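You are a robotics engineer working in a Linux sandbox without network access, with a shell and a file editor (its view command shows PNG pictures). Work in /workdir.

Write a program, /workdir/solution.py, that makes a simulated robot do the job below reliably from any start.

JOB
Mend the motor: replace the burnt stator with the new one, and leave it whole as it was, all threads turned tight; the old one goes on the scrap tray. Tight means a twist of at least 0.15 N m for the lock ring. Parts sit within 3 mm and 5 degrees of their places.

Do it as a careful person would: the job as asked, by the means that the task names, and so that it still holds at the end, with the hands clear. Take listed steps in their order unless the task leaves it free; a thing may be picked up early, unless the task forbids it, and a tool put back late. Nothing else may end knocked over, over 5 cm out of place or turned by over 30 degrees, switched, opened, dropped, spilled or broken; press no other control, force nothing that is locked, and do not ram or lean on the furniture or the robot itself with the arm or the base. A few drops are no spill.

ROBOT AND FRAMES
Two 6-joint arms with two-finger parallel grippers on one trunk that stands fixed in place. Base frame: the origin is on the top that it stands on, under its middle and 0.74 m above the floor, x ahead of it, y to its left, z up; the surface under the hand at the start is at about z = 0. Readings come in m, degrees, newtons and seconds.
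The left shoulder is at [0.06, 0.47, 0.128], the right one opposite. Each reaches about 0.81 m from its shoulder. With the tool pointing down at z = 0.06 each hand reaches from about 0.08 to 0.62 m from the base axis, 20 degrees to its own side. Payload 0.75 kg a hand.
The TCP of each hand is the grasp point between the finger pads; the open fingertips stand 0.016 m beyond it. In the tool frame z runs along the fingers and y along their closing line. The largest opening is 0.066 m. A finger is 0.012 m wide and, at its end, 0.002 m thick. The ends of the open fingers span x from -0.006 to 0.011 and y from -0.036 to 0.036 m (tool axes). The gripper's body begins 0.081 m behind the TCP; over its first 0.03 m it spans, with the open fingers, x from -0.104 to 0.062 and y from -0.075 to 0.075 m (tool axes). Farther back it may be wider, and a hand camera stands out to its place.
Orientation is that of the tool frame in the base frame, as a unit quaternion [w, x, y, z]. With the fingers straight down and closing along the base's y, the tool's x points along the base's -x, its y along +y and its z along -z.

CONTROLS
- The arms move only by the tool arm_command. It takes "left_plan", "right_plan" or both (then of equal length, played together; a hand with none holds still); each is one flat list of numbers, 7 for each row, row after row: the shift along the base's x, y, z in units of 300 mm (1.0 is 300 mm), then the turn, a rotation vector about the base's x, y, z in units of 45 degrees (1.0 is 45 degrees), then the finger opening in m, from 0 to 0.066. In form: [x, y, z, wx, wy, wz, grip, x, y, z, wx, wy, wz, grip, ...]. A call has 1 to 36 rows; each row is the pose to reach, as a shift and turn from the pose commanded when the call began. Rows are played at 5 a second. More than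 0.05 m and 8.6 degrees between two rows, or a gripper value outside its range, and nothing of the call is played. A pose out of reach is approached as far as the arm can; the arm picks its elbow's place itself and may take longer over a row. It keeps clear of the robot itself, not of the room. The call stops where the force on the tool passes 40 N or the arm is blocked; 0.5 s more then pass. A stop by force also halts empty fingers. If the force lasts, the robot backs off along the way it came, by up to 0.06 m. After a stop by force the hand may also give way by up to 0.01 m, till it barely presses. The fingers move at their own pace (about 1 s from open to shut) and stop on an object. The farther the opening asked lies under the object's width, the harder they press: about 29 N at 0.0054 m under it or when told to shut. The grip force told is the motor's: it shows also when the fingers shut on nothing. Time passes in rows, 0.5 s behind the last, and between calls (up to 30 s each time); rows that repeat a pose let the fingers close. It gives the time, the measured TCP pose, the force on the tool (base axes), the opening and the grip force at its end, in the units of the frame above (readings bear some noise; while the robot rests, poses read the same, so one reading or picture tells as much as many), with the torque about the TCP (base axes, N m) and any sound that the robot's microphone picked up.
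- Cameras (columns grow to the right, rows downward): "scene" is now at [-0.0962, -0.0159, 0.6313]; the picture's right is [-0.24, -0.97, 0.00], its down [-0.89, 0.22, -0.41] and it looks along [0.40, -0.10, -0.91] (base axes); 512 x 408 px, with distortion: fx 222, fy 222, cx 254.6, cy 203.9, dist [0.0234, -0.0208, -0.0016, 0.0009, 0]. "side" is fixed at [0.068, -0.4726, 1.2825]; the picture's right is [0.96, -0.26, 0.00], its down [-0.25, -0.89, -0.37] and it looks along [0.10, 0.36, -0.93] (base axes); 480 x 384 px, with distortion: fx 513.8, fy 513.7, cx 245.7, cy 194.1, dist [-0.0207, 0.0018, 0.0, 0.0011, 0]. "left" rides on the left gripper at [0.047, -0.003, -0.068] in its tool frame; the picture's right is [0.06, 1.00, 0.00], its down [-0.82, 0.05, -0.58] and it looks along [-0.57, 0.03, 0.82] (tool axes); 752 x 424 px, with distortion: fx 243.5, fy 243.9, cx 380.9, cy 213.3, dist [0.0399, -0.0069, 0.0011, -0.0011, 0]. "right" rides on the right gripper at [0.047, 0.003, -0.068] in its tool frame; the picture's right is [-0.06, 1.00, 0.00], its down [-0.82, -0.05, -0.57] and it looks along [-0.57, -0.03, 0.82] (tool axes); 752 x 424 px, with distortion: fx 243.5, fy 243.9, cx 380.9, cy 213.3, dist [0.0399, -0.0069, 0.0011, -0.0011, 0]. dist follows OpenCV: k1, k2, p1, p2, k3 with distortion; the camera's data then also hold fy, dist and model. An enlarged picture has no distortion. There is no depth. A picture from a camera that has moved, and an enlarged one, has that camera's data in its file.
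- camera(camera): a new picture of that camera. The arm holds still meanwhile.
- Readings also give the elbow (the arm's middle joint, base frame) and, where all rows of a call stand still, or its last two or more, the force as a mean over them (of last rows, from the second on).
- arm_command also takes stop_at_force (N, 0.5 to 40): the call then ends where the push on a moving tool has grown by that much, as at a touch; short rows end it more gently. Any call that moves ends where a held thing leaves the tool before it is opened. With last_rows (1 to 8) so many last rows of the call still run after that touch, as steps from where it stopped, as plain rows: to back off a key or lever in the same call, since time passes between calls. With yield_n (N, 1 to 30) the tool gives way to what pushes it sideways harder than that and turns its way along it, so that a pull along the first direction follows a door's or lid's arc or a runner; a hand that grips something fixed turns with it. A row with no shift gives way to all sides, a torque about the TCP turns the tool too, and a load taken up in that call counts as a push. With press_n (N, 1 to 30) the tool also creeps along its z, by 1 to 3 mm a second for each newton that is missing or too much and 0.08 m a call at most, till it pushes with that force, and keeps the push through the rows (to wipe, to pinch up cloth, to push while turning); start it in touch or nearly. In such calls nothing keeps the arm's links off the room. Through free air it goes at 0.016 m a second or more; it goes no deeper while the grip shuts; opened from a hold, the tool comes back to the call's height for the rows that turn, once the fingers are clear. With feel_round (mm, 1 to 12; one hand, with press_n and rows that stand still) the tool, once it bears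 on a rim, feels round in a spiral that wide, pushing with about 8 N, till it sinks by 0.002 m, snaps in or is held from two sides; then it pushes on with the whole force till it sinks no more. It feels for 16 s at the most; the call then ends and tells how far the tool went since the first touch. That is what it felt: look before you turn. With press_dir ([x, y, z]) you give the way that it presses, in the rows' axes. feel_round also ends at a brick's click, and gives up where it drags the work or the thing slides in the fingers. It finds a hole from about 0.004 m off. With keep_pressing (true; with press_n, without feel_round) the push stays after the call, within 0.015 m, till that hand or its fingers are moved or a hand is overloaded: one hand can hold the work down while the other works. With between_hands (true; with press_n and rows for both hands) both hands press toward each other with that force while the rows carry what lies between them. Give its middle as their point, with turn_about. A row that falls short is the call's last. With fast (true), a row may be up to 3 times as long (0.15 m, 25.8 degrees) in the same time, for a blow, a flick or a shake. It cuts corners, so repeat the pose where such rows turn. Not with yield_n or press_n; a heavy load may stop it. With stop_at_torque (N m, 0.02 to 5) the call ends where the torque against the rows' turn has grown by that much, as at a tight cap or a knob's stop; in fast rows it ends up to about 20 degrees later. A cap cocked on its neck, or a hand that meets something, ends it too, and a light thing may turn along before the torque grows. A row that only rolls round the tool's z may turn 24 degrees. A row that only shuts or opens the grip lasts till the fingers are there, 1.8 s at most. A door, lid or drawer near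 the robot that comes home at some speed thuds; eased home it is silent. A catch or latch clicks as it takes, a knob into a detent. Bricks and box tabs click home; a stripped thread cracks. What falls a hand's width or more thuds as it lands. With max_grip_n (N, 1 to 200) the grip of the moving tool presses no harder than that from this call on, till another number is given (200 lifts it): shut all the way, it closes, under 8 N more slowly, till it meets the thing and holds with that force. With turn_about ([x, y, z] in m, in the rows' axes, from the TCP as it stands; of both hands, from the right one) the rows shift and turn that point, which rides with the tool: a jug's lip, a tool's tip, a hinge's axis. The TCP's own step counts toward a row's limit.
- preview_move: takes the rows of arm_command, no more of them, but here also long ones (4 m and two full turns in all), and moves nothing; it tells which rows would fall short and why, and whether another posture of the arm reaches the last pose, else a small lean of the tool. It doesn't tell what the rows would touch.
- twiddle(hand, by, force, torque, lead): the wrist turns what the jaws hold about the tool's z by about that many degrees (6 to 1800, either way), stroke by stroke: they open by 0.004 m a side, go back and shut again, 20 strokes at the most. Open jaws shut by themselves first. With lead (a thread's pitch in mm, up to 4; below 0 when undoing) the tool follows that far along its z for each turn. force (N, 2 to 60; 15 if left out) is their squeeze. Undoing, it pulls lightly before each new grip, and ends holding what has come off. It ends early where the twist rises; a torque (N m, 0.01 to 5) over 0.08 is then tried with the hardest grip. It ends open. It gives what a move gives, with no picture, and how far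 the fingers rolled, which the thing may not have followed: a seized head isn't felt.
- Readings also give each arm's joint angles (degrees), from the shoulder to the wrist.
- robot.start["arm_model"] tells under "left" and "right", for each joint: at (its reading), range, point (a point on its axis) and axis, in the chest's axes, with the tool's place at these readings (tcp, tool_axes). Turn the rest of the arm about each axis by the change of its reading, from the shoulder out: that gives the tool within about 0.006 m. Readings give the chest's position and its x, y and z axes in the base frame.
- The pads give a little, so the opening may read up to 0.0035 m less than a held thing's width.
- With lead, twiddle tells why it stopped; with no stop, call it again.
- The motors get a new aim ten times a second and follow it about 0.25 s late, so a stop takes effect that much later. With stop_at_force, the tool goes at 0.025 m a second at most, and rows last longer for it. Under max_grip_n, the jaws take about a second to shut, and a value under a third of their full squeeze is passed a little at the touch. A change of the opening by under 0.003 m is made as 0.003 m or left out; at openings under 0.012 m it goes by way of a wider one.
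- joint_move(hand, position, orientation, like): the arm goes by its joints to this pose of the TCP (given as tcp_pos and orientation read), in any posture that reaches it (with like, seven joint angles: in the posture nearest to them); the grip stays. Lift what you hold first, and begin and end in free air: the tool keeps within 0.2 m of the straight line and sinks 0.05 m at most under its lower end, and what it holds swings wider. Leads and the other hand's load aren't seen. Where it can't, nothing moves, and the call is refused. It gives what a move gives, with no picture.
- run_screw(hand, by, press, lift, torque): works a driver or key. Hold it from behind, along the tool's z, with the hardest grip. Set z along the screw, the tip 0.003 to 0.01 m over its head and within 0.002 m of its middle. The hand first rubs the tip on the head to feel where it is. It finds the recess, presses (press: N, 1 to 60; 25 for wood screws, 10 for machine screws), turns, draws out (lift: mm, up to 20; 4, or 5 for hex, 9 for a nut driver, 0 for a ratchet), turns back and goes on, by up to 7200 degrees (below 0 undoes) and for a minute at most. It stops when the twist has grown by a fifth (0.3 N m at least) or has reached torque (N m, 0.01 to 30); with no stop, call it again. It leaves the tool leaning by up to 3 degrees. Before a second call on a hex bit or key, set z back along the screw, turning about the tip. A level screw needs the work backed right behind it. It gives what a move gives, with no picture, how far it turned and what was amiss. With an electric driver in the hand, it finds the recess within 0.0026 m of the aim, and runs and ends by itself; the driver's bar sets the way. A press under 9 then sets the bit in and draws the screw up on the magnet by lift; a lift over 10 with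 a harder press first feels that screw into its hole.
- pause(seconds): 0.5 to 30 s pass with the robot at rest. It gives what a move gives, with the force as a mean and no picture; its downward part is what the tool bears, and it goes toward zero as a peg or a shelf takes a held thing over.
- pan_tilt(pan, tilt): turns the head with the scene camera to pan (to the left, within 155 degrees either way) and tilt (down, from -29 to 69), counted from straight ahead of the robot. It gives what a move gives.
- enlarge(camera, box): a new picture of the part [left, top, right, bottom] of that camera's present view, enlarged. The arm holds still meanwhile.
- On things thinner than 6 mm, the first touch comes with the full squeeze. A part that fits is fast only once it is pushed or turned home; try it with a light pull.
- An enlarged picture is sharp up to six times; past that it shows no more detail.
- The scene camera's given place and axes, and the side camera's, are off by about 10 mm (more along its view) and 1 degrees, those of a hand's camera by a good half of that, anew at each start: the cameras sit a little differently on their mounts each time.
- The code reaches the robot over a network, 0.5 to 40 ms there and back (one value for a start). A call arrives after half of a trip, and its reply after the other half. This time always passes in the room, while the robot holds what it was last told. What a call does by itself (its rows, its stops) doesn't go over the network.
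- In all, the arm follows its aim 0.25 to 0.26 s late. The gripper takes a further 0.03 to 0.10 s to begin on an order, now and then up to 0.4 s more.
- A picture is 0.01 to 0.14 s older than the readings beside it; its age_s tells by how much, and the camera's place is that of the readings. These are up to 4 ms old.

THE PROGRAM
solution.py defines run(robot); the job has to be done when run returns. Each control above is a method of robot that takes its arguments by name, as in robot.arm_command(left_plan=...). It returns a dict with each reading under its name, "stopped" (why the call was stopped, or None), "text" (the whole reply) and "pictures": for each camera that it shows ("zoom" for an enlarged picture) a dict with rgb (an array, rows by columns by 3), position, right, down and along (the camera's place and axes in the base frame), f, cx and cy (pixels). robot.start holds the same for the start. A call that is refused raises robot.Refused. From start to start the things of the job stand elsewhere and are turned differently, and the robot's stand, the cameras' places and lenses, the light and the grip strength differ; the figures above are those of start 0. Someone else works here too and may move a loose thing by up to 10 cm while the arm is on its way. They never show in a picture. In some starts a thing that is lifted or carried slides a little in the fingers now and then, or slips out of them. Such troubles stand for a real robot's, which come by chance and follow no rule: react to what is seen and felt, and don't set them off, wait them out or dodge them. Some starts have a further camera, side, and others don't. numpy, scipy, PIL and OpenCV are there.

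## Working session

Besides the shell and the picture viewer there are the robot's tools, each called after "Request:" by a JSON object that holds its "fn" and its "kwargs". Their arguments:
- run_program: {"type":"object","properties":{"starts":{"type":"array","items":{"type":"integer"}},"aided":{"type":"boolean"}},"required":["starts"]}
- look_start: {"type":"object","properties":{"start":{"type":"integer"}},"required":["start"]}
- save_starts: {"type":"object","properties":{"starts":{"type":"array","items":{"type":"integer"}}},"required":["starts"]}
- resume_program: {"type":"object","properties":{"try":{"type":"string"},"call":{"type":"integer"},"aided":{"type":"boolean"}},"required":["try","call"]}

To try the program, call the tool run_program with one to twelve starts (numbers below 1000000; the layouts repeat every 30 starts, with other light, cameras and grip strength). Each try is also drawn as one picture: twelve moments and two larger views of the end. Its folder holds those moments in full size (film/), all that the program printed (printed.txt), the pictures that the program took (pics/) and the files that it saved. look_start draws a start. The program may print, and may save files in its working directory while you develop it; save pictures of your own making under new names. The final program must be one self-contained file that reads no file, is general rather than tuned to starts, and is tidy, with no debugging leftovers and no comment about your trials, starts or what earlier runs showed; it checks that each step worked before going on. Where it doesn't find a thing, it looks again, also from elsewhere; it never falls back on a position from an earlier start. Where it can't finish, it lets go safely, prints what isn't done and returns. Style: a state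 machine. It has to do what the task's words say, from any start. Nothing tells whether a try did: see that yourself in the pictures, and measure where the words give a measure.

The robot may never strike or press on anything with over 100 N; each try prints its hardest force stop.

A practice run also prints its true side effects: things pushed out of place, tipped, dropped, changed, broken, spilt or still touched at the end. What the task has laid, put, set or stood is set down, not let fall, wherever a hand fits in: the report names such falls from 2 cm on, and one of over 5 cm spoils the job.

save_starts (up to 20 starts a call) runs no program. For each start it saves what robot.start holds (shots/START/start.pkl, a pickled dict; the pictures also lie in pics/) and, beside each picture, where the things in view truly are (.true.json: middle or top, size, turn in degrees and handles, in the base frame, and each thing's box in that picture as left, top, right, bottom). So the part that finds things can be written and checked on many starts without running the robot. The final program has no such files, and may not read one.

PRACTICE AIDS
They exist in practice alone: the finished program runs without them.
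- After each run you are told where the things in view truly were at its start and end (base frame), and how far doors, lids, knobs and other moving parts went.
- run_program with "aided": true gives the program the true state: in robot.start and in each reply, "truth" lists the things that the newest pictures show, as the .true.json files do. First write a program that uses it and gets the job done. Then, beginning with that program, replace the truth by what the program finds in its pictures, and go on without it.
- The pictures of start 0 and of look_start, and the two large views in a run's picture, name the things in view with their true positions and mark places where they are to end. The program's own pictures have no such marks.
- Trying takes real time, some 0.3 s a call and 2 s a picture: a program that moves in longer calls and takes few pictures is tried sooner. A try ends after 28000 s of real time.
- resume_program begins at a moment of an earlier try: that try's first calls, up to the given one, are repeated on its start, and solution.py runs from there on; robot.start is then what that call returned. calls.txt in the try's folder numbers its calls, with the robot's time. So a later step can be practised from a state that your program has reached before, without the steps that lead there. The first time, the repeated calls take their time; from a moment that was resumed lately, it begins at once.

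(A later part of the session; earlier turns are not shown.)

```bash
cd /workdir; cat src/i_sight.py
```

```text
# ---------------------------------------------------------------- keeping the room up to date from pictures

GOOD = 0.55     # the share of a model's edges that has to agree with a picture
CLEAR = 0.7     # the share from which no other pose is tried
SURE = 0.77     # the share from which no other place is tried


class Lost(Trouble):
    def __init__(self, thing, how="isn't seen where it was expected"):
        super().__init__(f"the {thing.name} {how}")
        self.thing = thing


class Sight:
    def __init__(self, room):
        self.room = room

    def hidden(self, eye, thing, pose=None):
        """What hides a thing from an eye. With the pose in which it sees the stand, all that is on that goes along."""
        room = self.room
        poses = {other: inv(eye.camera()) @ other.pose for other in room.things(thing) if other.solids}
        if pose is not None:
            poses |= {part: pose @ inv(room.stand.pose) @ part.pose for part in filter(room.on_stand, room.parts)}
        return hidden_by(poses, eye.cover())

    def note(self, eye, views, thing, fit):
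        """Takes a fit as a thing's pose."""
        room, pose = self.room, eye.camera() @ fit.pose
        if lean(pose) < 5 or thing not in room.parts:
            pose = upright(pose)
        elif lean(pose) > 50:
            pose = levelled(pose)
        pose[2, 3] *= thing in room.parts
        if thing is room.stand:
            room.move_stand(pose)
        thing.pose = pose
        if thing in room.parts:
            if room.on_stand(thing):
                thing.pose[:3, 3] = (*room.stand.place[:2], max(thing.place[2], thing.seat))
            self.note_turn(eye, views, thing)

    def note_turn(self, eye, views, part):
        """Takes a part's turn from its pattern, as the sharpest picture that holds all of it shows it."""
        if part.pattern and not part.lies:
            T, hidden = inv(eye.camera()) @ part.pose, self.hidden(eye, part)
            rim = apply(T, circle(part.pattern[1][-1], part.pattern[2], "").points)
            view = views[-1] if views[-1].inside(views[-1].project(rim)).mean() > 0.8 else views[0]
            part.pose = part.pose @ turn(EZ, pattern_turn(view, part, T, hidden) or 0)

    def search(self, eye, view, thing, centre, span, tries=4, least=GOOD):
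        """Looks for a thing within span of a place, first where nothing else is known. Gives its fit, or None."""
        camera, hidden = eye.camera(), self.hidden(eye, thing)
        places = sweep(view, camera, thing, centre, span, hidden)[:25]
        taken = behind(camera[:3, 3], places + thing.mark[2] * EZ, self.room.obstacles(thing, robot=False))
        slack = [0.02, 0.02, 0.01 if isinstance(eye, Arm) or thing.period else 0.003, 1.5, 1.5, 10]
        found = []
        for place in places[np.argsort(taken, kind="stable")][:tries]:
            views = eye.closer(view, apply(inv(camera), place + thing.detail))
            fit = align(views, camera, thing, place, thing.stances(), slack, hidden)
            if fit.share() < CLEAR and thing in self.room.parts and isinstance(eye, Arm):
                fallen = align(views, camera, thing, place, thing.tumbles(), [0.02, 0.02, 0.02, 15, 15, 15], hidden)
                fit = fallen if fallen.share() > max(fit.share() + 0.1, thing.proof) else fit
            if fit.share() > least and fit.shown > (0.45 if thing in self.room.parts else 0.3):
                found.append((-fit.share(), views, fit))
                if fit.share() > SURE:
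                    break
        if not found:
            return None
        _, views, fit = best(found)
        self.note(eye, views, thing, fit)
        return fit

    def locate(self, arm, part, views=None, least=GOOD):
        """Measures the pose of a part that is about where it is believed to be. Tells whether it is there."""
        camera, hidden = arm.camera(), self.hidden(arm, part)
        guess, slack = inv(camera) @ part.pose, [0.01, 0.01, 0.005, 1, 1, 5]
        views = views or arm.closer(arm.look(), apply(guess, part.detail))
        fit = refine(views, part.model, guess, slack, [20, 12, 8, 5, 4], hidden)
        if fit.share() < CLEAR:
            fit = max(fit, align(views, camera, part, part.place, part.stances(), slack, hidden), key=Fit.share)
        there = fit.share() > least and fit.shown > 0.45 and np.linalg.norm((fit.pose - guess)[:3, 3]) < 0.03
        if there:
            self.note(arm, views, part, fit)
        return there

    def seated(self, arm, part, views, least=GOOD):
        """Tells whether a part is on the stand, and measures its pose there."""
        there = self.tube_covered(arm, views[-1]) if part is self.room.old else self.locate(arm, part, views, least)
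        return there and self.room.on_stand(part)

    def tube_covered(self, arm, view):
        """Whether something dark hides the middle of the stand's bright tube, as the burnt stator does."""
        T = inv(arm.camera()) @ self.room.stand.pose
        front = 0.0055 * unit(inv(T)[:3, 3] * (1, 1, 0))
        pixels = view.project(apply(T, front + np.array([0.069, 0.07, 0.071, 0.081, 0.082, 0.083])[:, None] * EZ))
        middle, top = -view.sample(view.map("dark"), pixels).reshape(2, 3).mean(1)
        return middle < 0.79 * top

    def fingers(self, arm):
        """Fits the fingers in the hand's camera, which tells how that sits on the hand."""
        views = arm.closer(arm.look(), apply(arm.tool_in_camera, finger_edges(arm.opening).points))
        return find_fingers(views, arm.tool_in_camera, arm.opening)

    def stand(self, arm, detail=None):
        """Measures the hand's pose against the stand, and the held part's in the hand. Gives the pictures."""
        stand, view = self.room.stand, arm.look()
        if arm.held:
            self.hold(arm, [view])
        guess, slack = inv(arm.camera()) @ stand.pose, [0.005] * 3 + [1.0] * 3
        fit = refine([view], stand.model, guess, slack, [30, 20, 12, 8, 5], self.hidden(arm, stand))
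        if fit.share() < CLEAR or not arm.anchored:
            other = self.stand_near(arm, view, guess)
            fit = other if other.share() > fit.share() + 0.1 * arm.anchored else fit
        if fit.share() < GOOD:
            raise Lost(stand)
        views = [view] if detail is None else arm.closer(view, apply(fit.pose @ inv(stand.pose), detail))
        fit = refine(views, stand.model, fit.pose, slack, [8, 5, 4], self.hidden(arm, stand, fit.pose))
        if arm.held:
            self.hold(arm, views)
        if arm.anchored and np.linalg.norm((fit.pose - guess)[:3, 3]) > 0.015:
            self.note(arm, views, stand, fit)
        arm.anchor(stand.pose @ inv(fit.pose) @ arm.tool_in_camera)
        return views

    def stand_near(self, arm, view, guess):
        """The best fit of the stand within some centimetres and degrees of a guess."""
        stand, place, tries, fits = self.room.stand, guess[:3, 3], [], []
        for roll, scale in itertools.product((-5, 0, 5), (0.92, 1, 1.08)):
            pose = shift(*scale * place) @ turn(unit(place), roll) @ frame(guess[:3, :3])
            tries.append(best_shift(view, stand.model, pose, 0.2, self.hidden(arm, stand, pose)))
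        for pose, _ in sorted(tries, key=lambda t: -t[1])[:3]:
            for reaches in ([40, 25], [25, 15], [15, 8, 5]):
                fit = refine([view], stand.model, pose, [0.03] * 3 + [5] * 3, reaches, self.hidden(arm, stand, pose), guess)
                pose = fit.pose
            fits.append(fit)
        return max(fits, key=Fit.share)

    def hold(self, arm, views=None):
        """Measures how the held part sits in the fingers, where it may have slid or turned."""
        part, guess, cover = arm.held, arm.tool_in_camera @ arm.hold, arm.cover()
        views = views or arm.closer(arm.look(), apply(guess, part.detail))
        fit = refine(views, part.model, guess, [0.002] * 3 + [2] * 3, [20, 12, 8, 5, 4], cover)
        if fit.share() < CLEAR:
            for swing in (0, -5, 5, -10, 10, -20, 20):
                swung = arm.tool_in_camera @ shift(*TIP) @ turn(EY, swing) @ shift(*-TIP) @ arm.hold
                start = best_shift(views[0], part.model, swung, 0.08, cover)[0]
                other = refine(views, part.model, start, [0.005] * 3 + [3, 3, 8], [30, 20, 12, 8, 5, 4], cover, swung)
                fit = other if other.share() > fit.share() + 0.03 else fit
        if fit.share() > GOOD - 0.1:
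            arm.hold = inv(arm.tool_in_camera) @ fit.pose
            arm.carry()
```

```bash
cd /workdir; cat src/f_arm.py src/c_fit.py
```

```text
# ---------------------------------------------------------------- an arm with its hand and camera

OPEN = 0.066
DOWN = frame(np.diag([-1.0, 1.0, -1.0]))
SLACK = np.radians([0.27, 0.47, 0.37, 0.13, 0.09, 0.16])    # how far a joint's aim leads before it moves


class Trouble(Exception):
    """A step didn't work; the message tells what was seen or felt."""


class Eye:
    """A camera of the robot."""

    def __init__(self, robot, name):
        self.robot, self.name = robot, name

    def look(self):
        return View(self.robot.camera(camera=self.name)["pictures"][self.name])

    def closer(self, view, points):
        """The picture and, if it shows more, an enlargement round some points of the camera's frame."""
        pixels, size = view.project(points), np.array([view.width, view.height], float)
        low, high = np.clip([pixels.min(0), pixels.max(0)], 0, size)
        share = max((1.1 * (high - low) / size).max(), 1 / 6)
        if share > 0.7:
            return [view]
        corner = np.clip((low + high - share * size) / 2, 0, (1 - share) * size)
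        box = [int(round(pixel)) for pixel in (*corner, *(corner + share * size))]
        return [view, View(self.robot.enlarge(camera=self.name, box=box)["pictures"]["zoom"])]

    def cover(self):
        return Stencil()


class Head(Eye):
    def __init__(self, robot):
        super().__init__(robot, "scene")
        self.told, self.error = np.eye(4), np.eye(4)

    def look(self):
        view = super().look()
        self.told = view.pose
        return view

    def camera(self):
        return self.told @ self.error


def hand_pose(place, yaw, tilt=0.0):
    """Fingertips' middle at a place, the camera looking toward yaw, the fingers leaning that way by tilt."""
    return shift(*place) @ turn(EZ, yaw) @ turn(EY, -tilt) @ DOWN @ shift(*-TIP)


def yaw_of(tool):
    return heading(tool[:3, 1]) - 90


def raised(T, height):
    return shift(0, 0, height) @ T


class Arm(Eye):
    """Keeps an estimate of where the hand truly is, and moves it through the joints' friction."""

    def __init__(self, robot, name):
        super().__init__(robot, name)
        start = robot.start
        self.chain = Chain(start["arm_model"][name], frame(np.array(start["chest axes"]).T, start["chest position"]))
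        self.offsets, self.bias, self.anchored = np.zeros(6), np.eye(4), False
        self.held, self.hold, self.span, self.snapped = None, np.eye(4), 0.0, False
        self.read(start)
        self.aim, self.before, self.slack, self.grip = self.joints, self.joints, np.zeros(6), OPEN
        self.tool_in_camera = inv(View(start["pictures"][name]).pose) @ self.chain.pose(self.joints)

    def read(self, reply):
        w, x, y, z = reply[self.name + "_orientation"]
        told = frame(Rotation.from_quat([x, y, z, w]).as_matrix(), reply[self.name + "_tcp_pos"])
        joints = np.radians(reply[self.name + "_joint angles"])[Chain.JOINTS]
        T, J = self.chain.forward(joints)
        weight = np.array([5, 5, 5, 0.5, 0.5, 0.5])
        self.joints = joints + np.linalg.lstsq(np.vstack([J * weight[:, None], np.eye(6)]),
                                               np.r_[difference(told, T) * weight, np.zeros(6)], rcond=None)[0]
        self.opening = reply[self.name + "_grip_width"]
        self.force = np.array(reply[self.name + "_ft_force"])
        self.torque = np.array(reply[self.name + "_torque"])
        self.snapped |= any(sound in str(reply.get("heard")) for sound in ("snap", "click"))
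        self.carry()
        return reply

    def carry(self):
        if self.held:
            self.held.pose = self.pose() @ self.hold

    def pose(self, joints=None):
        return self.bias @ self.chain.pose((self.joints if joints is None else joints) + self.offsets)

    def tip(self):
        return apply(self.pose(), TIP)

    def camera(self):
        return self.pose() @ inv(self.tool_in_camera)

    def bearing(self, tool):
        return heading(apply(tool, WRIST) - self.chain.shoulder)

    def roll(self, tool):
        """The hand's yaw, counted from the way that the arm points."""
        return wrap(yaw_of(tool) - self.bearing(tool))

    def reach(self, tool):
        """How far (m) a pose is within the arm's reach; below zero if it is beyond."""
        wrist = apply(inv(self.bias) @ tool, WRIST) - self.chain.shoulder
        flat, swing = np.hypot(*wrist[:2]), heading(wrist) - np.degrees(self.offsets[0]) * self.chain.axes[0, 2]
        span = np.linalg.norm(wrist)
        pitch = np.arctan2(wrist[2], flat) - np.arccos(min(span / self.chain.length, 1))
        bend = np.degrees(np.arccos(tool[:3, 2] @ (np.cos(pitch) * toward(heading(wrist)) + np.sin(pitch) * EZ)))
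        return min(self.chain.length - 0.021 - span, flat - 0.22, flat * np.radians(77 - abs(swing)),
                   0.004 * (122 - bend), 0.002 * (168 - abs(self.roll(tool)) - lean(tool @ DOWN)))

    def anchor(self, true_pose):
        """Takes a measured pose of the tool as the truth, and explains what it can by offsets of the joints."""
        spread = np.radians([1.0, 1.0, 1.0, 2.0, 2.0, 4.0])
        noise = np.r_[0.008, 0.008, 0.003, np.radians([0.2, 0.2, 1.0])]
        for _ in range(3):
            T, J = self.chain.forward(self.joints + self.offsets)
            A = np.vstack([J / noise[:, None], np.diag(1 / spread)])
            self.offsets = self.offsets + np.linalg.lstsq(
                A, np.r_[difference(true_pose, T) / noise, -self.offsets / spread], rcond=None)[0]
        self.bias, self.anchored = true_pose @ inv(self.chain.pose(self.joints + self.offsets)), True
        self.carry()

    def solve(self, poses):
        """Joint angles for poses that follow one another."""
        way = [self.joints + self.offsets]
        for pose in poses:
            way.append(self.chain.solve(inv(self.bias) @ pose, way[-1]))
        return [joints - self.offsets for joints in way[1:]]

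    def between(self, start, end, shares):
        """Poses on the way from one to another, with the wrist rolling the way round that its range allows."""
        yaws = [self.bearing(T) + self.roll(T) for T in (start, end)]
        leans = [rotvec(turn(EZ, -yaw) @ T @ inv(DOWN)) for yaw, T in zip(yaws, (start, end))]
        return [shift(*((1 - s) * start[:3, 3] + s * end[:3, 3])) @ turn(EZ, (1 - s) * yaws[0] + s * yaws[1])
                @ frame(rot((1 - s) * leans[0] + s * leans[1])) @ DOWN for s in shares]

    def line(self, start, end, step=0.03):
        angle = abs(self.roll(end) - self.roll(start)) + abs(self.bearing(end) - self.bearing(start))
        angle = max(angle, np.degrees(np.linalg.norm(difference(end, start)[3:])))
        count = int(np.ceil(max(np.linalg.norm(end[:3, 3] - start[:3, 3]) / step, angle / 7, 1e-3)))
        return self.between(start, end, np.arange(1, count + 1) / count)

    def play(self, way, onward=False):
        """Sends joint angles as rows, each led by what is left of the joint's dead band. Any stop is trouble.

        The rows start from where the joints are, or onward from where they were last sent, as in contact.
        """
        if not onward:
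            stuck = np.clip(1 - np.sign(self.slack) * (self.joints - self.before) / np.radians(0.15), 0, 1)
            self.slack = np.clip(self.slack + stuck * (self.aim - self.joints), -SLACK, SLACK)
            self.aim = self.before = self.joints
        origin, lead, rows = self.chain.pose(self.aim), np.zeros(6), []
        for joints in way:
            step = joints - self.aim
            wanted = np.clip(step / np.radians(0.06), -1, 1) * SLACK
            taken = np.where((wanted - self.slack) * step > 0, wanted - self.slack, 0) * (abs(step) > np.radians(0.02))
            self.aim, self.slack, lead = joints, self.slack + taken, lead + taken
            move = difference(self.chain.pose(joints + lead), origin)
            rows += [*(move[:3] / 0.3), *(np.degrees(move[3:]) / 45), self.grip]
        reply = self.read(self.robot.arm_command(**{self.name + "_plan": [float(x) for x in rows]}))
        stop = reply["stopped"] or next((key for key in reply if "out of reach" in key), None)
        if stop:
            self.aim, self.slack = self.joints, np.zeros(6)
            raise Trouble(f"the {self.name} arm was stopped: {stop}")

    def follow(self, poses):
        """Goes through poses and comes to rest."""
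        way = self.solve(poses)
        way += way[-1:]
        for count, rows in enumerate(np.array_split(way, int(np.ceil(len(way) / 30)))):
            self.play(rows, onward=count > 0)

    def move(self, target, step=0.03):
        self.follow(self.line(self.pose(), target, step))

    def miss(self, target, point=TIP):
        now = self.pose()
        return np.r_[apply(target, point) - apply(now, point), difference(target, now)[3:]]

    def jacobian(self, point):
        T, J = self.chain.forward(self.joints + self.offsets)
        J[:3] += np.cross(J[3:].T, T[:3, :3] @ point).T
        return J

    def settle(self, target, point=TIP, within=0.0007, degrees=0.8, height=0.0012, tries=6):
        """Brings a point that rides with the tool to its target; the wrist trims what the big joints can't."""
        weight = 1 / np.r_[within, within, height, [np.radians(degrees)] * 3]
        for _ in range(tries):
            miss = self.miss(target, point) * weight
            if max(np.linalg.norm(part) for part in np.split(miss, [2, 3])) < 1:
                return True
            J = self.jacobian(point)
            A, choices = J * weight[:, None], []
            for still in range(8):
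                free = np.array([not still & 1, not still & 2, not still & 4, True, True, True])
                step = np.zeros(6)
                step[free] = np.linalg.solve(A[:, free].T @ A[:, free] + 2e3 * np.eye(free.sum()), A[:, free].T @ miss)
                choices.append((np.sum((A @ step - miss) ** 2) + 0.25 * free.sum(), step))
            step = best(choices)[1]
            size = max(np.linalg.norm(J[:3] @ step) / 0.025, np.linalg.norm(J[3:] @ step) / np.radians(5), 1)
            self.play([self.joints + step / size] * 3)
        return False

    def steer(self, target, point, drop):
        """One short step: the arm sinks by drop while the wrist brings a point over its target."""
        step = self.solve([raised(self.pose(), -drop)])[0] - self.joints
        weight = 1 / np.r_[0.0003, 0.0003, np.radians(1)]
        A = self.jacobian(point)[[0, 1, 5], 3:] * weight[:, None]
        step[3:] += 0.7 * np.linalg.solve(A.T @ A + 2e3 * np.eye(3), A.T @ (self.miss(target, point)[[0, 1, 5]] * weight))
        self.play([self.joints + step] * 2)

    def relax(self):
        """Takes back what the arm was sent beyond where it has got to, so that it stops pushing."""
        self.play([(self.aim + self.joints) / 2] + [self.joints] * 2, onward=True)

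        self.grip = opening
        self.play([self.aim] * 2, onward=True)

    def feel(self, way, force, distance):
        """Goes up (way 1) or down (-1) in short steps till it is held back by a force or hears a snap. Tells if so."""
        start, free, was, self.snapped = self.pose(), None, self.tip()[2], False
        for step in range(1, int(distance / 0.002) + 1):
            self.play(self.solve([raised(start, 0.002 * way * step)]), onward=step > 1)
            against, height = -way * self.force[2], self.tip()[2]
            behind_aim = way * (self.pose(self.aim) - self.pose())[2, 3]
            if self.snapped or against > 35:
                return True
            if free is None or way * (height - was) > 0.0012:
                free = against if free is None else min(against, free + 1.0)
            elif against - free > force or behind_aim > 0.003 + force / 700:
                return True
            was = height
        return False

    def holds(self):
        """Whether the fingers are as far apart as what they were shut on is wide."""
        return self.span - 0.004 < self.opening < self.span + 0.002

    def cover(self):
        return finger_cover(self.tool_in_camera, self.opening)

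# ---------------------------------------------------------------- fitting a model's edges to pictures

class Edges:
    """Points on a model's edges: place, direction, the way to the inside, and the inside's colour.

    The colour "any" takes an edge of any colours; "wire" is the middle line of a wire of some radius.
    """

    def __init__(self, points=(), along=(), inward=(), colour=""):
        self.points = np.asarray(points, float).reshape(-1, 3)
        self.along = np.broadcast_to(np.asarray(along, float).reshape(-1, 3), self.points.shape)
        self.inward = np.broadcast_to(np.asarray(inward, float).reshape(-1, 3), self.points.shape)
        self.colour = np.full(len(self.points), colour, "U10")
        self.radius = np.zeros(len(self.points))

    def __len__(self):
        return len(self.points)

    def __add__(self, other):
        both = Edges()
        both.__dict__ = {k: np.concatenate([v, other.__dict__[k]]) for k, v in self.__dict__.items()}
        return both

    def __getitem__(self, keep):
        part = Edges()
        part.__dict__ = {k: v[keep] for k, v in self.__dict__.items()}
        return part

    def seen(self, view, T):
        """Pixels of the points and the picture's normals there, which point to the inside."""
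        at = view.project(apply(T, self.points))
        tangent = unit(view.project(apply(T, self.points + 1e-4 * self.along)) - at)
        normal = tangent[:, ::-1] * (1, -1)
        side = ((view.project(apply(T, self.points + 1e-4 * self.inward)) - at) * normal).sum(1)
        return at, normal * np.where(side < 0, -1, 1)[:, None]


def line(a, b, inward, colour, count):
    a, b = np.asarray(a, float), np.asarray(b, float)
    return Edges(a + (np.arange(count)[:, None] + 0.5) / count * (b - a), unit(b - a), inward, colour)


def circle(radius, z, colour, count=36, middle=(0, 0)):
    angle = (np.arange(count) + 0.5) * 2 * np.pi / count
    out = np.stack([np.cos(angle), np.sin(angle), 0 * angle], 1)
    return Edges(radius * out + (middle[0], middle[1], z), np.cross(EZ, out), -out, colour)


def wire(edges, radius):
    edges.radius[:] = radius
    return edges


def outline(eye, radius, low, high, colour, count, middle=(0, 0), bevel=0.0):
    """The silhouette of an upright cylinder as seen from the eye."""
    foot = np.array([middle[0], middle[1], 0.0])
    off = (eye - foot) * (1, 1, 0)
    edges = Edges()
    for z, sign in ((high, 1), (low, -1)):
        rim = circle(radius - bevel, z - sign * bevel, colour, count, middle)
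        sight = unit(eye - rim.points)
        normal = unit(np.cross(rim.along, sight))
        normal *= np.sign((normal * (sign * EZ - rim.inward)).sum(1))[:, None]
        faces_eye = (-rim.inward * sight).sum(1) > 0
        rim.points = rim.points + bevel * normal
        edges += rim[faces_eye != ((eye[2] - z) * sign > 0)]
    if np.linalg.norm(off) > 1.05 * radius:
        half = np.degrees(np.arccos(radius / np.linalg.norm(off)))
        for sign in (1, -1):
            out = toward(heading(off) + sign * half)
            steps = max(2, int(count * (high - low) / (8 * radius)))
            edges += line(foot + radius * out + (low + bevel) * EZ, foot + radius * out + (high - bevel) * EZ,
                          -out, colour, steps)
    return edges


def behind(eye, points, solids):
    """Which points are hidden from the eye. Solids: (x, y, radius, low, high) or (lowest corner, highest corner)."""
    hidden = np.zeros(len(points), bool)
    way = eye - points
    way[np.abs(way) < 1e-9] = 1e-9
    start = 0.0012 / np.linalg.norm(way, axis=1)
    for solid in solids:
        if len(solid) == 2:
            ends = (np.asarray(solid, float)[:, None] - points) / way
            enter, leave = ends.min(0).max(1), ends.max(0).min(1)
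        else:
            x, y, radius, low, high = solid
            ends = (np.array([[low], [high]]) - points[:, 2]) / way[:, 2]
            off = points[:, :2] - (x, y)
            a, b = (way[:, :2] ** 2).sum(1), (off * way[:, :2]).sum(1)
            root = np.sqrt(np.maximum(b * b - a * ((off ** 2).sum(1) - radius ** 2), 0))
            enter, leave = np.maximum(ends.min(0), (-b - root) / a), np.minimum(ends.max(0), (root - b) / a)
        hidden |= np.minimum(leave, 1) > np.maximum(enter, start) + 1e-6
    return hidden


def profile(view, image, at, normal, offsets):
    """The picture along each point's normal, smoothed a little along the edge."""
    spots, side = at[:, None] + offsets[..., None] * normal[:, None], normal[:, None, ::-1] * (1, -1)
    return sum(view.sample(image, spots + k * side) for k in (-1.5, 0, 1.5)) / 3


def edge_response(view, colour, at, normal, offsets):
    """How much the picture, at offsets along each point's normal, looks like an edge with that colour inside."""
    image = view.map(colour.lstrip("-"))
    change = profile(view, image, at, normal, offsets + 1) - profile(view, image, at, normal, offsets - 1)
    return np.linalg.norm(change, axis=2) if colour == "any" else -change if colour[0] == "-" else change


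def find_edges(view, edges, T, reach):
    """For each point: the pixel where the nearest clear edge was found, the normal, and how clear it is."""
    at, normal = edges.seen(view, T)
    offsets = np.arange(-np.ceil(reach), np.ceil(reach) + 0.1, 0.5)
    response, wires = np.zeros((len(edges), len(offsets))), edges.colour == "wire"
    for colour in np.unique(edges.colour[~wires]):
        these = edges.colour == colour
        response[these] = edge_response(view, colour, at[these], normal[these], offsets)
    if wires.any():
        half = np.maximum(edges.radius * view.focal[0] / apply(T, edges.points)[:, 2], 1.3)[wires, None]
        sides = [edge_response(view, "any", at[wires], normal[wires], offsets + k * half) for k in (-1, 1)]
        response[wires] = np.sqrt(sides[0] * sides[1])
    peak = (response[:, 1:-1] >= response[:, :-2]) & (response[:, 1:-1] > response[:, 2:])
    merit = np.sqrt(np.maximum(response[:, 1:-1], 0)) * peak * np.exp(-0.5 * (offsets[1:-1] / reach) ** 2)
    best = merit.argmax(1) + 1
    clear = np.clip((response[np.arange(len(edges)), best] - 0.03) / 0.07, 0, 1) * (merit.max(1) > 0)
    at = at + offsets[best, None] * normal
    return at + (edge_middle(view, at, normal) * ~wires)[:, None] * normal, normal, clear


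def edge_middle(view, at, normal):
    """How far along the normal the raw colour is half way from one side's to the other's."""
    steps = np.arange(-3, 3.1, 0.5)
    colours = profile(view, view.rgb, at, normal, steps)
    change = colours[:, -3:].mean(1) - colours[:, :3].mean(1)
    slope = np.maximum(((colours[:, 2:] - colours[:, :-2]) * change[:, None]).sum(2), 0) ** 2 + 1e-6
    return (slope * steps[1:-1]).sum(1) / slope.sum(1)


def nudge(T, step):
    return T @ frame(rot(step[3:]), step[:3])


def in_sight(view, edges, T, covered):
    points = apply(T, edges.points)
    pixels = view.project(points)
    keep = view.inside(pixels, 4) & (points[:, 2] > 0.02)
    return edges[keep & ~covered(points) if covered else keep]


class Fit:
    """A model's pose in the camera's frame, how much of its edges is in sight, and which of those agree."""

    def __init__(self, pose, shown, agree):
        self.pose, self.shown, self.agree = pose, shown, agree

    def share(self):
        return float(self.agree.mean()) if len(self.agree) >= 6 else 0.0


def refine(views, model, guess, slack, reaches, covered=None, prior=None):
    """Moves a model (a function of the eye's place) from a guess onto its edges in views from one camera place.

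    slack: how far the prior pose may be off along and about the model's axes (m, degrees).
    reaches: how far to search in each round, as an angle in thousandths of a radian.
    """
    prior, T = guess if prior is None else prior, guess
    stiffness = 1 / np.concatenate([slack[:3], np.radians(slack[3:])]) ** 2
    shown, agree = 0.0, []
    for reach in reaches:
        edges, found = model(inv(T)[:3, 3]), []
        for view in views:
            part = in_sight(view, edges, T, covered)
            if len(part):
                pixels = float(np.clip(reach * 0.001 * view.focal[0], 2.5, 60))
                found.append((view, part, pixels) + find_edges(view, part, T, pixels))
        if not found:
            break

        def misses(pose):
            return np.concatenate([((view.project(apply(pose, part.points)) - at) * normal).sum(1)
                                   for view, part, _, at, normal, _ in found])

        clear = np.concatenate([item[5] for item in found])
        limit = np.concatenate([np.full(len(item[1]), item[2]) for item in found])
        trust = np.concatenate([np.where((item[1].colour == "any") & (reach > 7), 0.05, 1) for item in found])
        for narrowing in (1.0, 0.7, 0.5, 0.35):
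            miss = misses(T)
            J = np.stack([(misses(nudge(T, 1e-5 * e)) - miss) / 1e-5 for e in np.eye(6)], 1)
            weight = trust * clear / (1 + (miss / np.maximum(0.5 * limit * narrowing, 0.7)) ** 2) ** 2
            away = inv(prior) @ T
            normal_matrix = J.T @ (J * weight[:, None]) + np.diag(stiffness)
            pull = J.T @ (weight * miss) + stiffness * np.concatenate([away[:3, 3], rotvec(away)])
            T = nudge(T, -np.linalg.solve(normal_matrix, pull))
        shown = max(len(item[1]) for item in found) / len(edges)
        agree = (clear > 0.3) & (np.abs(misses(T)) < 1.5)
    return Fit(T, shown, agree)


def best_shift(view, model, T, span, covered=None):
    """Slides a model across the picture by up to span (an angle in radians); gives the best pose and its score."""
    edges = in_sight(view, model(inv(T)[:3, 3]), T, covered)
    if len(edges) < 8:
        return T, 0.0
    at, normal = edges.seen(view, T)
    size = span * view.focal[0]
    shrink = max(1.0, size / 30)
    grid = np.stack(np.meshgrid(*[np.arange(-size, size + 1, shrink)] * 2), -1).reshape(-1, 2)
    score = np.zeros(len(grid))
    for colour in np.unique(edges.colour):
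        if colour in ("any", "wire"):
            continue
        these = edges.colour == colour
        image = cv2.GaussianBlur(view.map(colour.lstrip("-")), (0, 0), shrink) * (-1 if colour[0] == "-" else 1)
        spots, across = at[these] + grid[:, None], 2 * shrink * normal[these]
        score += np.clip(view.sample(image, spots + across) - view.sample(image, spots - across), -0.1, 0.3).sum(1)
    middle = apply(T, edges.points).mean(0)
    target = view.rays(view.project(middle) + grid[score.argmax()]) * middle[2]
    return shift(*(target - middle)) @ T, float(score.max() / len(edges))
```

```bash
cd /workdir; cat src/g_things.py
```

```text
# ---------------------------------------------------------------- the things, each in its own frame with z up

TUBE_TOP = 0.0873
SLANT, ACROSS = 25, 60      # degrees between hand and part from which a grasp is a makeshift, and one of a lying part
CORNERS = 0.0723 * np.array([(1, 1), (-1, 1), (-1, -1), (1, -1)])


def cuboid(half, low, high):
    return np.array([(x, y, z) for x in (-half, half) for y in (-half, half) for z in (low, high)])


def square(eye, half, low, high, colour):
    """The silhouette of a flat square box."""
    edges = Edges()
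    for k in range(4):
        out, across = toward(90 * k), 0.87 * half * toward(90 * k + 90)
        side_shows = eye @ out > half + 0.1 * eye[2] * (low > 0)
        middle = half * out + EZ * (low if side_shows else high)
        edges += line(middle - across, middle + across, EZ if side_shows else -out, colour, 20)
    return edges


class Thing:
    """Something to be found in pictures and kept clear of."""

    name = ""
    period = 0              # degrees of turn after which its edges look the same; 0 if it is round
    mark = ("", 0.0, 0.0)   # colour, radius and height of the patch that it is searched by
    vivid = 0.06            # by how much that patch stands out, at the least
    sure = 0.6              # the share of agreeing edges that ends a search of the table without a second round
    detail = ()             # points round what is worth enlarging
    solids = ()             # what hides other things from a camera
    wires = ()              # lines of points, each with its radius, that do so too
    bulk = ()               # upright cylinders (x, y, radius, low, high) that the hands keep clear of

    def __init__(self):
        self.pose = None

    @property
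    def place(self):
        return self.pose[:3, 3]

    @property
    def yaw(self):
        return 0.0 if self.pose is None else heading(self.pose[:3, 0])

    def stances(self):
        """Poses about its origin to fit it from: as it is believed to stand, at each turn that looks different."""
        stance = np.eye(4) if self.pose is None else frame(self.pose[:3, :3])
        return [turn(EZ, yaw) @ stance for yaw in np.arange(-self.period / 2, self.period / 2 + 1, 9)[:10]]

    def edges(self, eye):
        raise NotImplementedError

    def model(self, eye):
        edges = self.edges(eye)
        return edges[~behind(eye, edges.points, self.solids)]


class Stand(Thing):
    name, period, mark, detail = "thrust stand", 90, ("blue", 0.086, 0.01), cuboid(0.11, 0, 0.06)
    solids = [(0, 0, 0.0235, 0.052, 0.054), (0, 0, 0.015, 0.055, 0.059), (0, 0, 0.0055, 0.059, 0.085)]
    wires = [([(x, y, 0.017), (x, y, 0.021)], 0.009) for x, y in CORNERS]
    bulk = [(0, 0, 0.092, 0, 0.016), (0, 0, 0.065, 0, 0.05), (0, 0, 0.025, 0, 0.06), (0, 0, 0.007, 0, TUBE_TOP),
            *[(x, y, 0.02, 0, 0.025) for x, y in CORNERS]]

    def edges(self, eye):
        edges = square(eye, 0.086, 0.0035, 0.0115, "blue")
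        for corner in CORNERS:
            edges += outline(eye, 0.008, 0.013, 0.0242, "yellow", 24, corner)
        edges += outline(eye, 0.0248, 0.051, 0.055, "-blue", 48)
        return edges + circle(0.0029, 0.0863, "dark", 16)


class ScrapTray(Thing):
    name, period, mark, detail = "scrap tray", 90, ("red", 0.06, 0.014), cuboid(0.09, 0, 0.03)
    vivid, floor = 0.5, 0.004
    solids = [((x, y, 0), (x + dx, y + dy, 0.027))
              for x, y, dx, dy in ((-0.059, -0.059, 0.118, 0.003), (-0.059, 0.056, 0.118, 0.003),
                                   (-0.059, -0.059, 0.003, 0.118), (0.056, -0.059, 0.003, 0.118))]
    bulk = [(0, 0, 0.055, 0, floor)] + [(*(0.058 * toward(side) + along * toward(side + 90))[:2], 0.007, 0, 0.028)
                                        for side in range(0, 360, 90) for along in np.arange(-0.058, 0.05, 0.0145)]

    def edges(self, eye):
        return square(eye, 0.06, 0.0, 0.028, "red")


class SparesTray(Thing):
    name, floor = "spares tray", 0.004
    bulk = [(0, 0, 0.055, 0, floor)] + [(*0.063 * toward(way)[:2], 0.013, 0, 0.013) for way in range(0, 360, 20)]


class Leaflet(Thing):
    """A stiff sheet that leans back from its origin, the middle of its foot."""

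    name, half_width, length, up = "leaflet", 0.21, 0.297, np.array([0.454, 0.0, 0.891])
    bulk = [(depth, y, 0.02, 0, min(0.27, 0.02 + 2 * depth))
            for y in np.linspace(-0.21, 0.21, 17) for depth in np.arange(0.005, 0.19, 0.02)]

    @classmethod
    def border(cls, beyond):
        """Points on a line that runs at some distance round the sheet."""
        half, shares = (cls.half_width + beyond) * EY, np.linspace(0, 1, 20)[:, None]
        foot, top = -beyond * (EX if beyond > 0 else cls.up), (cls.length + beyond) * cls.up
        corners = [foot - half, foot + half, top + half, top - half]
        return np.concatenate([a + shares * (b - a) for a, b in zip(corners, np.roll(corners, 1, 0))])


class Grasp(typing.NamedTuple):
    """A way to take a part: the hand's yaw and tilt to it, the fingertips' height on it, and its width there."""

    side: float
    tilt: float
    height: float
    width: float

    def tool(self, pose):
        """The tool's pose for a part that stands or lies at a pose."""
        past_axis = shift(0, 0, 0.005 * (abs(self.tilt) > ACROSS))
        return pose @ hand_pose(self.height * EZ, self.side, self.tilt) @ past_axis


class Part(Thing):
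    """A part of the motor. Its origin is the middle of its underside."""

    seat = 0.0              # height of its origin on the stand
    entry = TUBE_TOP        # the height from which down the stand guides it
    lift = 0.045            # how far it has to be raised from its seat to be taken away
    push = 6.0              # the most force that it needs to go home (N)
    snaps = False           # whether it is heard going home
    grip, width = 0.0, 0.0  # height of the fingertips on it, and its width there
    sides = range(0, 360, 15)       # the hand's yaws from which it is taken
    tilts = (0, 10, 15, 20)
    belly, repose = 0.0, 90         # when it lies on its side: the height at which it is taken, and its axis' lean
    lying_tilts, stoop = (85, 75, 65), 35   # the hand's angles to its axis then, and the hand's lean to stand it up
    proof = 0.6             # the share of its edges that has to agree with a pose that it may have fallen into
    sure = 0.77
    repeat = 15             # degrees of turn after which it fits the stand as before
    pattern = None          # colour, radii and height of the pattern that tells its turn

    def __init__(self):
        super().__init__()
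        self.home_yaw, self.missed = 0.0, []    # its turn on the stand; tool poses at which taking it has failed

    @property
    def top(self):
        return max(solid[4] for solid in self.bulk)

    @property
    def lies(self):
        return lean(self.pose) > 50

    def grasp(self, side, tilt=0):
        height = self.belly if abs(tilt) > ACROSS else self.grip + 0.003 * (abs(tilt) > SLANT)
        return Grasp(side, tilt, height, self.width)

    def grasps(self):
        """The grasps that are fit to work with."""
        return [self.grasp(side, tilt) for tilt in self.tilts for side in self.sides]

    def lying_grasps(self):
        return [self.grasp(side, sign * tilt) for tilt in self.lying_tilts for side, sign in ((270, 1), (90, -1))]

    def makeshifts(self):
        """The grasps that serve only to fetch it from an awkward place, or to stand it up."""
        if self.lies:
            return self.lying_grasps()
        return [self.grasp(side, tilt) for tilt in (28, -28, 35, -35) for side in range(0, 360, 30)]

    def hold(self, side, tilt):
        """Its pose in the tool's frame when it is taken so; if it lay, once it is stood up."""
        return inv(self.grasp(side, np.clip(tilt, -self.stoop, self.stoop)).tool(np.eye(4)))

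    def tumbles(self):
        """Poses to fit it from after a fall, about the point under its colour patch."""
        _, radius, height = self.mark
        return [turn(EZ, self.yaw)] + [shift(0, 0, radius) @ turn(EZ, yaw) @ turn(EX, tip) @ shift(0, 0, -height)
                                       for tip, step in ((35, 45), (self.repose, 20)) for yaw in range(0, 360, step)]


class Guard(Part):
    name, period, mark = "wire guard", 90, ("yellow", 0.012, 0.137)
    seat, entry, lift, push, snaps = 0.012, 0.0242, 0.125, 33.0, True
    grip, width, sides, repeat = 0.128, 0.024, (45, 135, 225, 315), 90
    detail = np.concatenate([cuboid(0.012, 0.125, 0.146), *[cuboid(0.01, -0.02, 0.03) + (x, y, 0) for x, y in CORNERS]])
    solids = [(0, 0, 0.016, 0.12, 0.124), (0, 0, 0.011, 0.126, 0.144)]
    hoops = ((0.1021, 0.0769), (0.1021, 0.0989), (0.07, 0.121), (0.04, 0.121))
    wires = ([([radius * toward(way) + z * EZ for way in range(0, 361, 15)], 0.0013) for radius, z in hoops]
             + [([radius * toward(way) + z * EZ for radius, z in ((0, 0.121), (0.08, 0.121), (0.102, 0.099))], 0.0013)
                for way in range(0, 360, 45)]
             + [([(x, y, 0), (x, y, 0.077)], 0.0025) for x, y in CORNERS] + [([0.131 * EZ, 0.139 * EZ], 0.013)])
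    bulk = [(0, 0, 0.104, 0.075, 0.123), (0, 0, 0.016, 0.119, 0.146), *[(x, y, 0.003, 0, 0.1) for x, y in CORNERS]]

    def tumbles(self):
        knob = shift(0, 0, self.mark[2])
        return [knob @ turn(toward(way), tip) @ turn(EZ, yaw) @ inv(knob)
                for tip in (8, 18) for way in range(0, 360, 45) for yaw in range(0, self.period, 10)]

    def edges(self, eye):
        edges = outline(eye, 0.012, 0.1248, 0.1453, "yellow", 48, bevel=0.001)
        for radius, z in self.hoops:
            edges += wire(circle(radius, z, "wire", 48), 0.0013)
        for k in range(8):
            out, across = toward(45 * k), toward(45 * k + 90)
            edges += wire(line(0.02 * out + 0.121 * EZ, 0.08 * out + 0.121 * EZ, across, "wire", 10), 0.0013)
            if k % 2:
                edges += wire(line(0.1022 * out + 0.006 * EZ, 0.1022 * out + 0.07 * EZ, across, "wire", 20), 0.0025)
        return edges


class Rotor(Part):
    name, mark, detail = "rotor", ("teal", 0.0188, 0.018), cuboid(0.025, -0.005, 0.055)
    seat, entry, push, snaps = 0.06, 0.0797, 33.0, True
    grip, width, sides, tilts, repeat = 0.0445, 0.018, (90, 270), (0, -8, 8), 180
    belly, repose, lying_tilts, stoop = 0.051, 111, (73,), 55
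    pattern = ("orange", np.linspace(0.025, 0.08, 12), 0.039)
    solids = [(0, 0, 0.0175, 0.001, 0.028), (0, 0, 0.008, 0.03, 0.052),
              ((-0.087, -0.009, 0.036), (0.087, 0.009, 0.042))]
    bulk = [(0, 0, 0.019, 0, 0.044), (0, 0, 0.01, 0, 0.054),
            *[(x, 0, 0.011, 0.034, 0.044) for x in np.arange(-0.08, 0.081, 0.016)]]

    def makeshifts(self):
        by_bell = [Grasp(side + roll, sign * tilt, 0.014, 0.0376)
                   for side, sign in ((270, 1), (90, -1)) for roll in (0, -20, 20) for tilt in (72, 85, 98, 111)]
        return super().makeshifts() + (by_bell if self.lies else [])

    def edges(self, eye):
        shoulder = 0.0302 if np.hypot(*eye[:2]) > 1.5 * eye[2] else 0.0292
        return (outline(eye, 0.0188, 0.0, shoulder, "teal", 64, bevel=0.001)
                + outline(eye, 0.009, 0.043, 0.0534, "any", 32, bevel=0.001))


class Ring(Part):
    name, mark, detail = "lock ring", ("yellow", 0.012, 0.006), cuboid(0.02, -0.005, 0.015)
    seat, lift, push = 0.0772, 0.03, 4.0
    grip, width, tilts, belly, proof = 0.002, 0.024, (0,), 0.0044, 0.74
    thread_start, pitch = 0.0801, 0.001
    solids = [(0, 0, 0.0108, 0.0005, 0.008)]
    bulk = [(0, 0, 0.012, 0, 0.009)]

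    def edges(self, eye):
        return outline(eye, 0.0119, 0.0, 0.0088, "yellow", 56) + circle(0.0061, 0.0088, "any", 24)


class NewStator(Part):
    name, mark, detail = "new stator", ("coil", 0.0153, 0.01), cuboid(0.024, -0.005, 0.02)
    seat = 0.0622
    grip, width, repeat, belly, sure = 0.005, 0.0305, 30, 0.0075, 0.65
    pattern = ("copper", np.linspace(0.0105, 0.0125, 4), 0.0142)
    solids = [(0, 0, 0.0135, 0.002, 0.0125)]
    bulk = [(0, 0, 0.016, 0, 0.015)]

    def edges(self, eye):
        face = 0.015 * (eye[2] > 0.0075)
        return (outline(eye, 0.0153, 0.0017, 0.0133, "green", 72)
                + circle(0.00835, face, "green", 36) + circle(0.0063, face, "any", 24))


class OldStator(NewStator):
    name, mark, pattern, proof, sure = "burnt stator", ("dark", 0.0153, 0.008), None, 0.8, 0.8

    def edges(self, eye):
        return outline(eye, 0.0153, 0.0017, 0.0133, "dark", 72)


# ---------------------------------------------------------------- finding things in pictures

def hidden_by(poses, stencil):
    """A test of which points lie in the stencil, or behind some things at their poses; all in a camera's frame."""
    for thing, T in poses.items():
        for points, radius in thing.wires:
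            stencil.stroke(apply(T, points), radius)

    def hidden(points):
        flat = points.reshape(-1, 3)
        out = stencil(flat)
        for thing, T in poses.items():
            out |= behind(inv(T)[:3, 3], apply(inv(T), flat), thing.solids)
        return out.reshape(points.shape[:-1])

    return hidden


def sweep(view, camera, thing, centre, span, covered=None):
    """Places on the level of centre, within span of it, where a picture shows the thing's colour patch; best first."""
    colour, radius, height = thing.mark
    image = np.maximum(view.map(colour), np.median(view.map(colour)))
    step = np.clip(radius / 3, 0.004, 0.012)
    grid = np.stack(np.meshgrid(*[np.arange(-s, s + 1e-6, step) for s in span], [height], indexing="ij"), -1)[:, :, 0]
    means = []
    for spots in (circle(0.45 * radius, 0, "", 7) + circle(0.8 * radius, 0, "", 13), circle(1.65 * radius, 0, "", 16)):
        points = apply(inv(camera), (centre + grid)[:, :, None] + spots.points)
        pixels = view.project(points)
        valid = view.inside(pixels) & (points[..., 2] > 0.02) & (True if covered is None else ~covered(points))
        means.append(((view.sample(image, pixels) * valid).sum(2) / np.maximum(valid.sum(2), 1), valid.mean(2)))
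    score = (means[0][0] - means[1][0]) * np.minimum(1, 2 * np.minimum(means[0][1], means[1][1])) ** 2
    peaks = (score == ndimage.maximum_filter(score, int(2 * radius / step) + 1)) & (score > thing.vivid)
    return (centre + grid[peaks] - height * EZ)[np.argsort(-score[peaks])]


def align(views, camera, thing, place, stances, slack, covered=None):
    """The best fit of a thing that is near a place in about one of some stances."""
    distance = np.linalg.norm(place - camera[:3, 3])
    reach = 1000 * np.clip(0.3 * thing.mark[1], 0.005, 0.009) / distance
    tries = []
    for stance in stances:
        guess = inv(camera) @ shift(*place) @ stance
        for scale in (0.94, 1.0, 1.06):
            scaled = shift(*((scale - 1) * apply(guess, thing.mark[2] * EZ))) @ guess
            pose, score = best_shift(views[-1], thing.model, scaled, 0.7 * thing.mark[1] / distance, covered)
            rough = refine(views[-1:], thing.model, pose, slack, [reach, reach / 2], covered, guess)
            tries.append((rough.share() + score, rough.pose, guess))
    return max((refine(views, thing.model, pose, slack, [reach, reach / 2, reach / 4, 4], covered, guess)
                for _, pose, guess in sorted(tries, key=lambda t: -t[0])[:3]), key=Fit.share)


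def pattern_turn(view, part, T, covered=None):
    """By how many degrees a part's pattern is turned from its x axis; None if it can't be made out."""
    (colour, radii, height), period = part.pattern, part.repeat
    points = apply(T, [circle(radius, height, "", 360).points for radius in radii])
    pixels = view.project(points)
    valid = view.inside(pixels) & (True if covered is None else ~covered(points))
    values = view.sample(view.map(colour), pixels) * valid
    folded = values.reshape(-1, period).sum(0) / np.maximum(valid.reshape(-1, period).sum(0), len(radii) / 2)
    if folded.max() - folded.min() < 0.04:
        return None
    weight = np.maximum(folded - (0.65 * folded.max() + 0.35 * folded.min()), 0)
    return np.angle((weight * np.exp(2j * np.pi * (np.arange(period) + 0.5) / period)).sum()) * period / (2 * np.pi)


def survey_maps(view, camera, known):
    """Which pixels show marks or edges, not plain surface, and which show the known solids."""
    colours = cv2.GaussianBlur(view.rgb, (0, 0), 1.0)
    contrast = cv2.morphologyEx(colours, cv2.MORPH_GRADIENT, np.ones((3, 3), np.uint8)).max(2)
    busy = (contrast / (colours.mean(2) + 25) > 0.075).astype(np.float32)
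    masked = np.zeros_like(busy)
    for x, y, radius, low, high in known:
        rims = np.concatenate([circle(radius + 0.02, z, "", 16, (x, y)).points for z in (low, high + 0.005)])
        cv2.fillConvexPoly(masked, cv2.convexHull(view.project(apply(inv(camera), rims)).astype(np.int32)), 1)
    return busy * (1 - masked), masked


def table_outline(view, camera, known):
    """Where the plain table ends, along rays that fan out from under the camera."""
    ways = np.array([toward(way) for way in range(-80, 81)])
    points = camera[:3, 3] * (1, 1, 0) + ways[:, None] * np.arange(0.25, 0.95, 0.004)[:, None]
    met = view.sample(survey_maps(view, camera, known)[0], view.project(apply(inv(camera), points))) > 0.5
    met[:, -1] = True
    return points[np.arange(len(ways)), ndimage.median_filter(met.argmax(1), 5)]


def find_leaflet(view, camera, known):
    """The pose at which the leaflet's sheet best covers a printed area with plain surroundings, and how well."""
    busy, masked = survey_maps(view, camera, known)
    printed = cv2.morphologyEx(busy, cv2.MORPH_CLOSE, cv2.getStructuringElement(cv2.MORPH_ELLIPSE, (21, 21)))
    printed = cv2.GaussianBlur(cv2.morphologyEx(printed, cv2.MORPH_OPEN, np.ones((7, 7), np.uint8)), (0, 0), 2)
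    places = np.stack(np.meshgrid(np.arange(0.25, 0.65, 0.01), np.arange(-0.3, 0.3, 0.01), [0]), -1).reshape(-1, 1, 3)
    best = (0.0, None)
    for yaw in range(-24, 25, 3):
        means = []
        for beyond in (-0.02, 0.02):
            pixels = view.project(apply(inv(camera), places + apply(turn(EZ, yaw), Leaflet.border(beyond))))
            shows = (1 - view.sample(masked, pixels)) * view.inside(pixels)
            means.append((view.sample(printed, pixels) * shows).sum(1) / (shows.sum(1) + 3))
        score = means[0] - means[1]
        if score.max() > best[0]:
            best = (score.max(), shift(*places[score.argmax(), 0]) @ turn(EZ, yaw))
    return best
```

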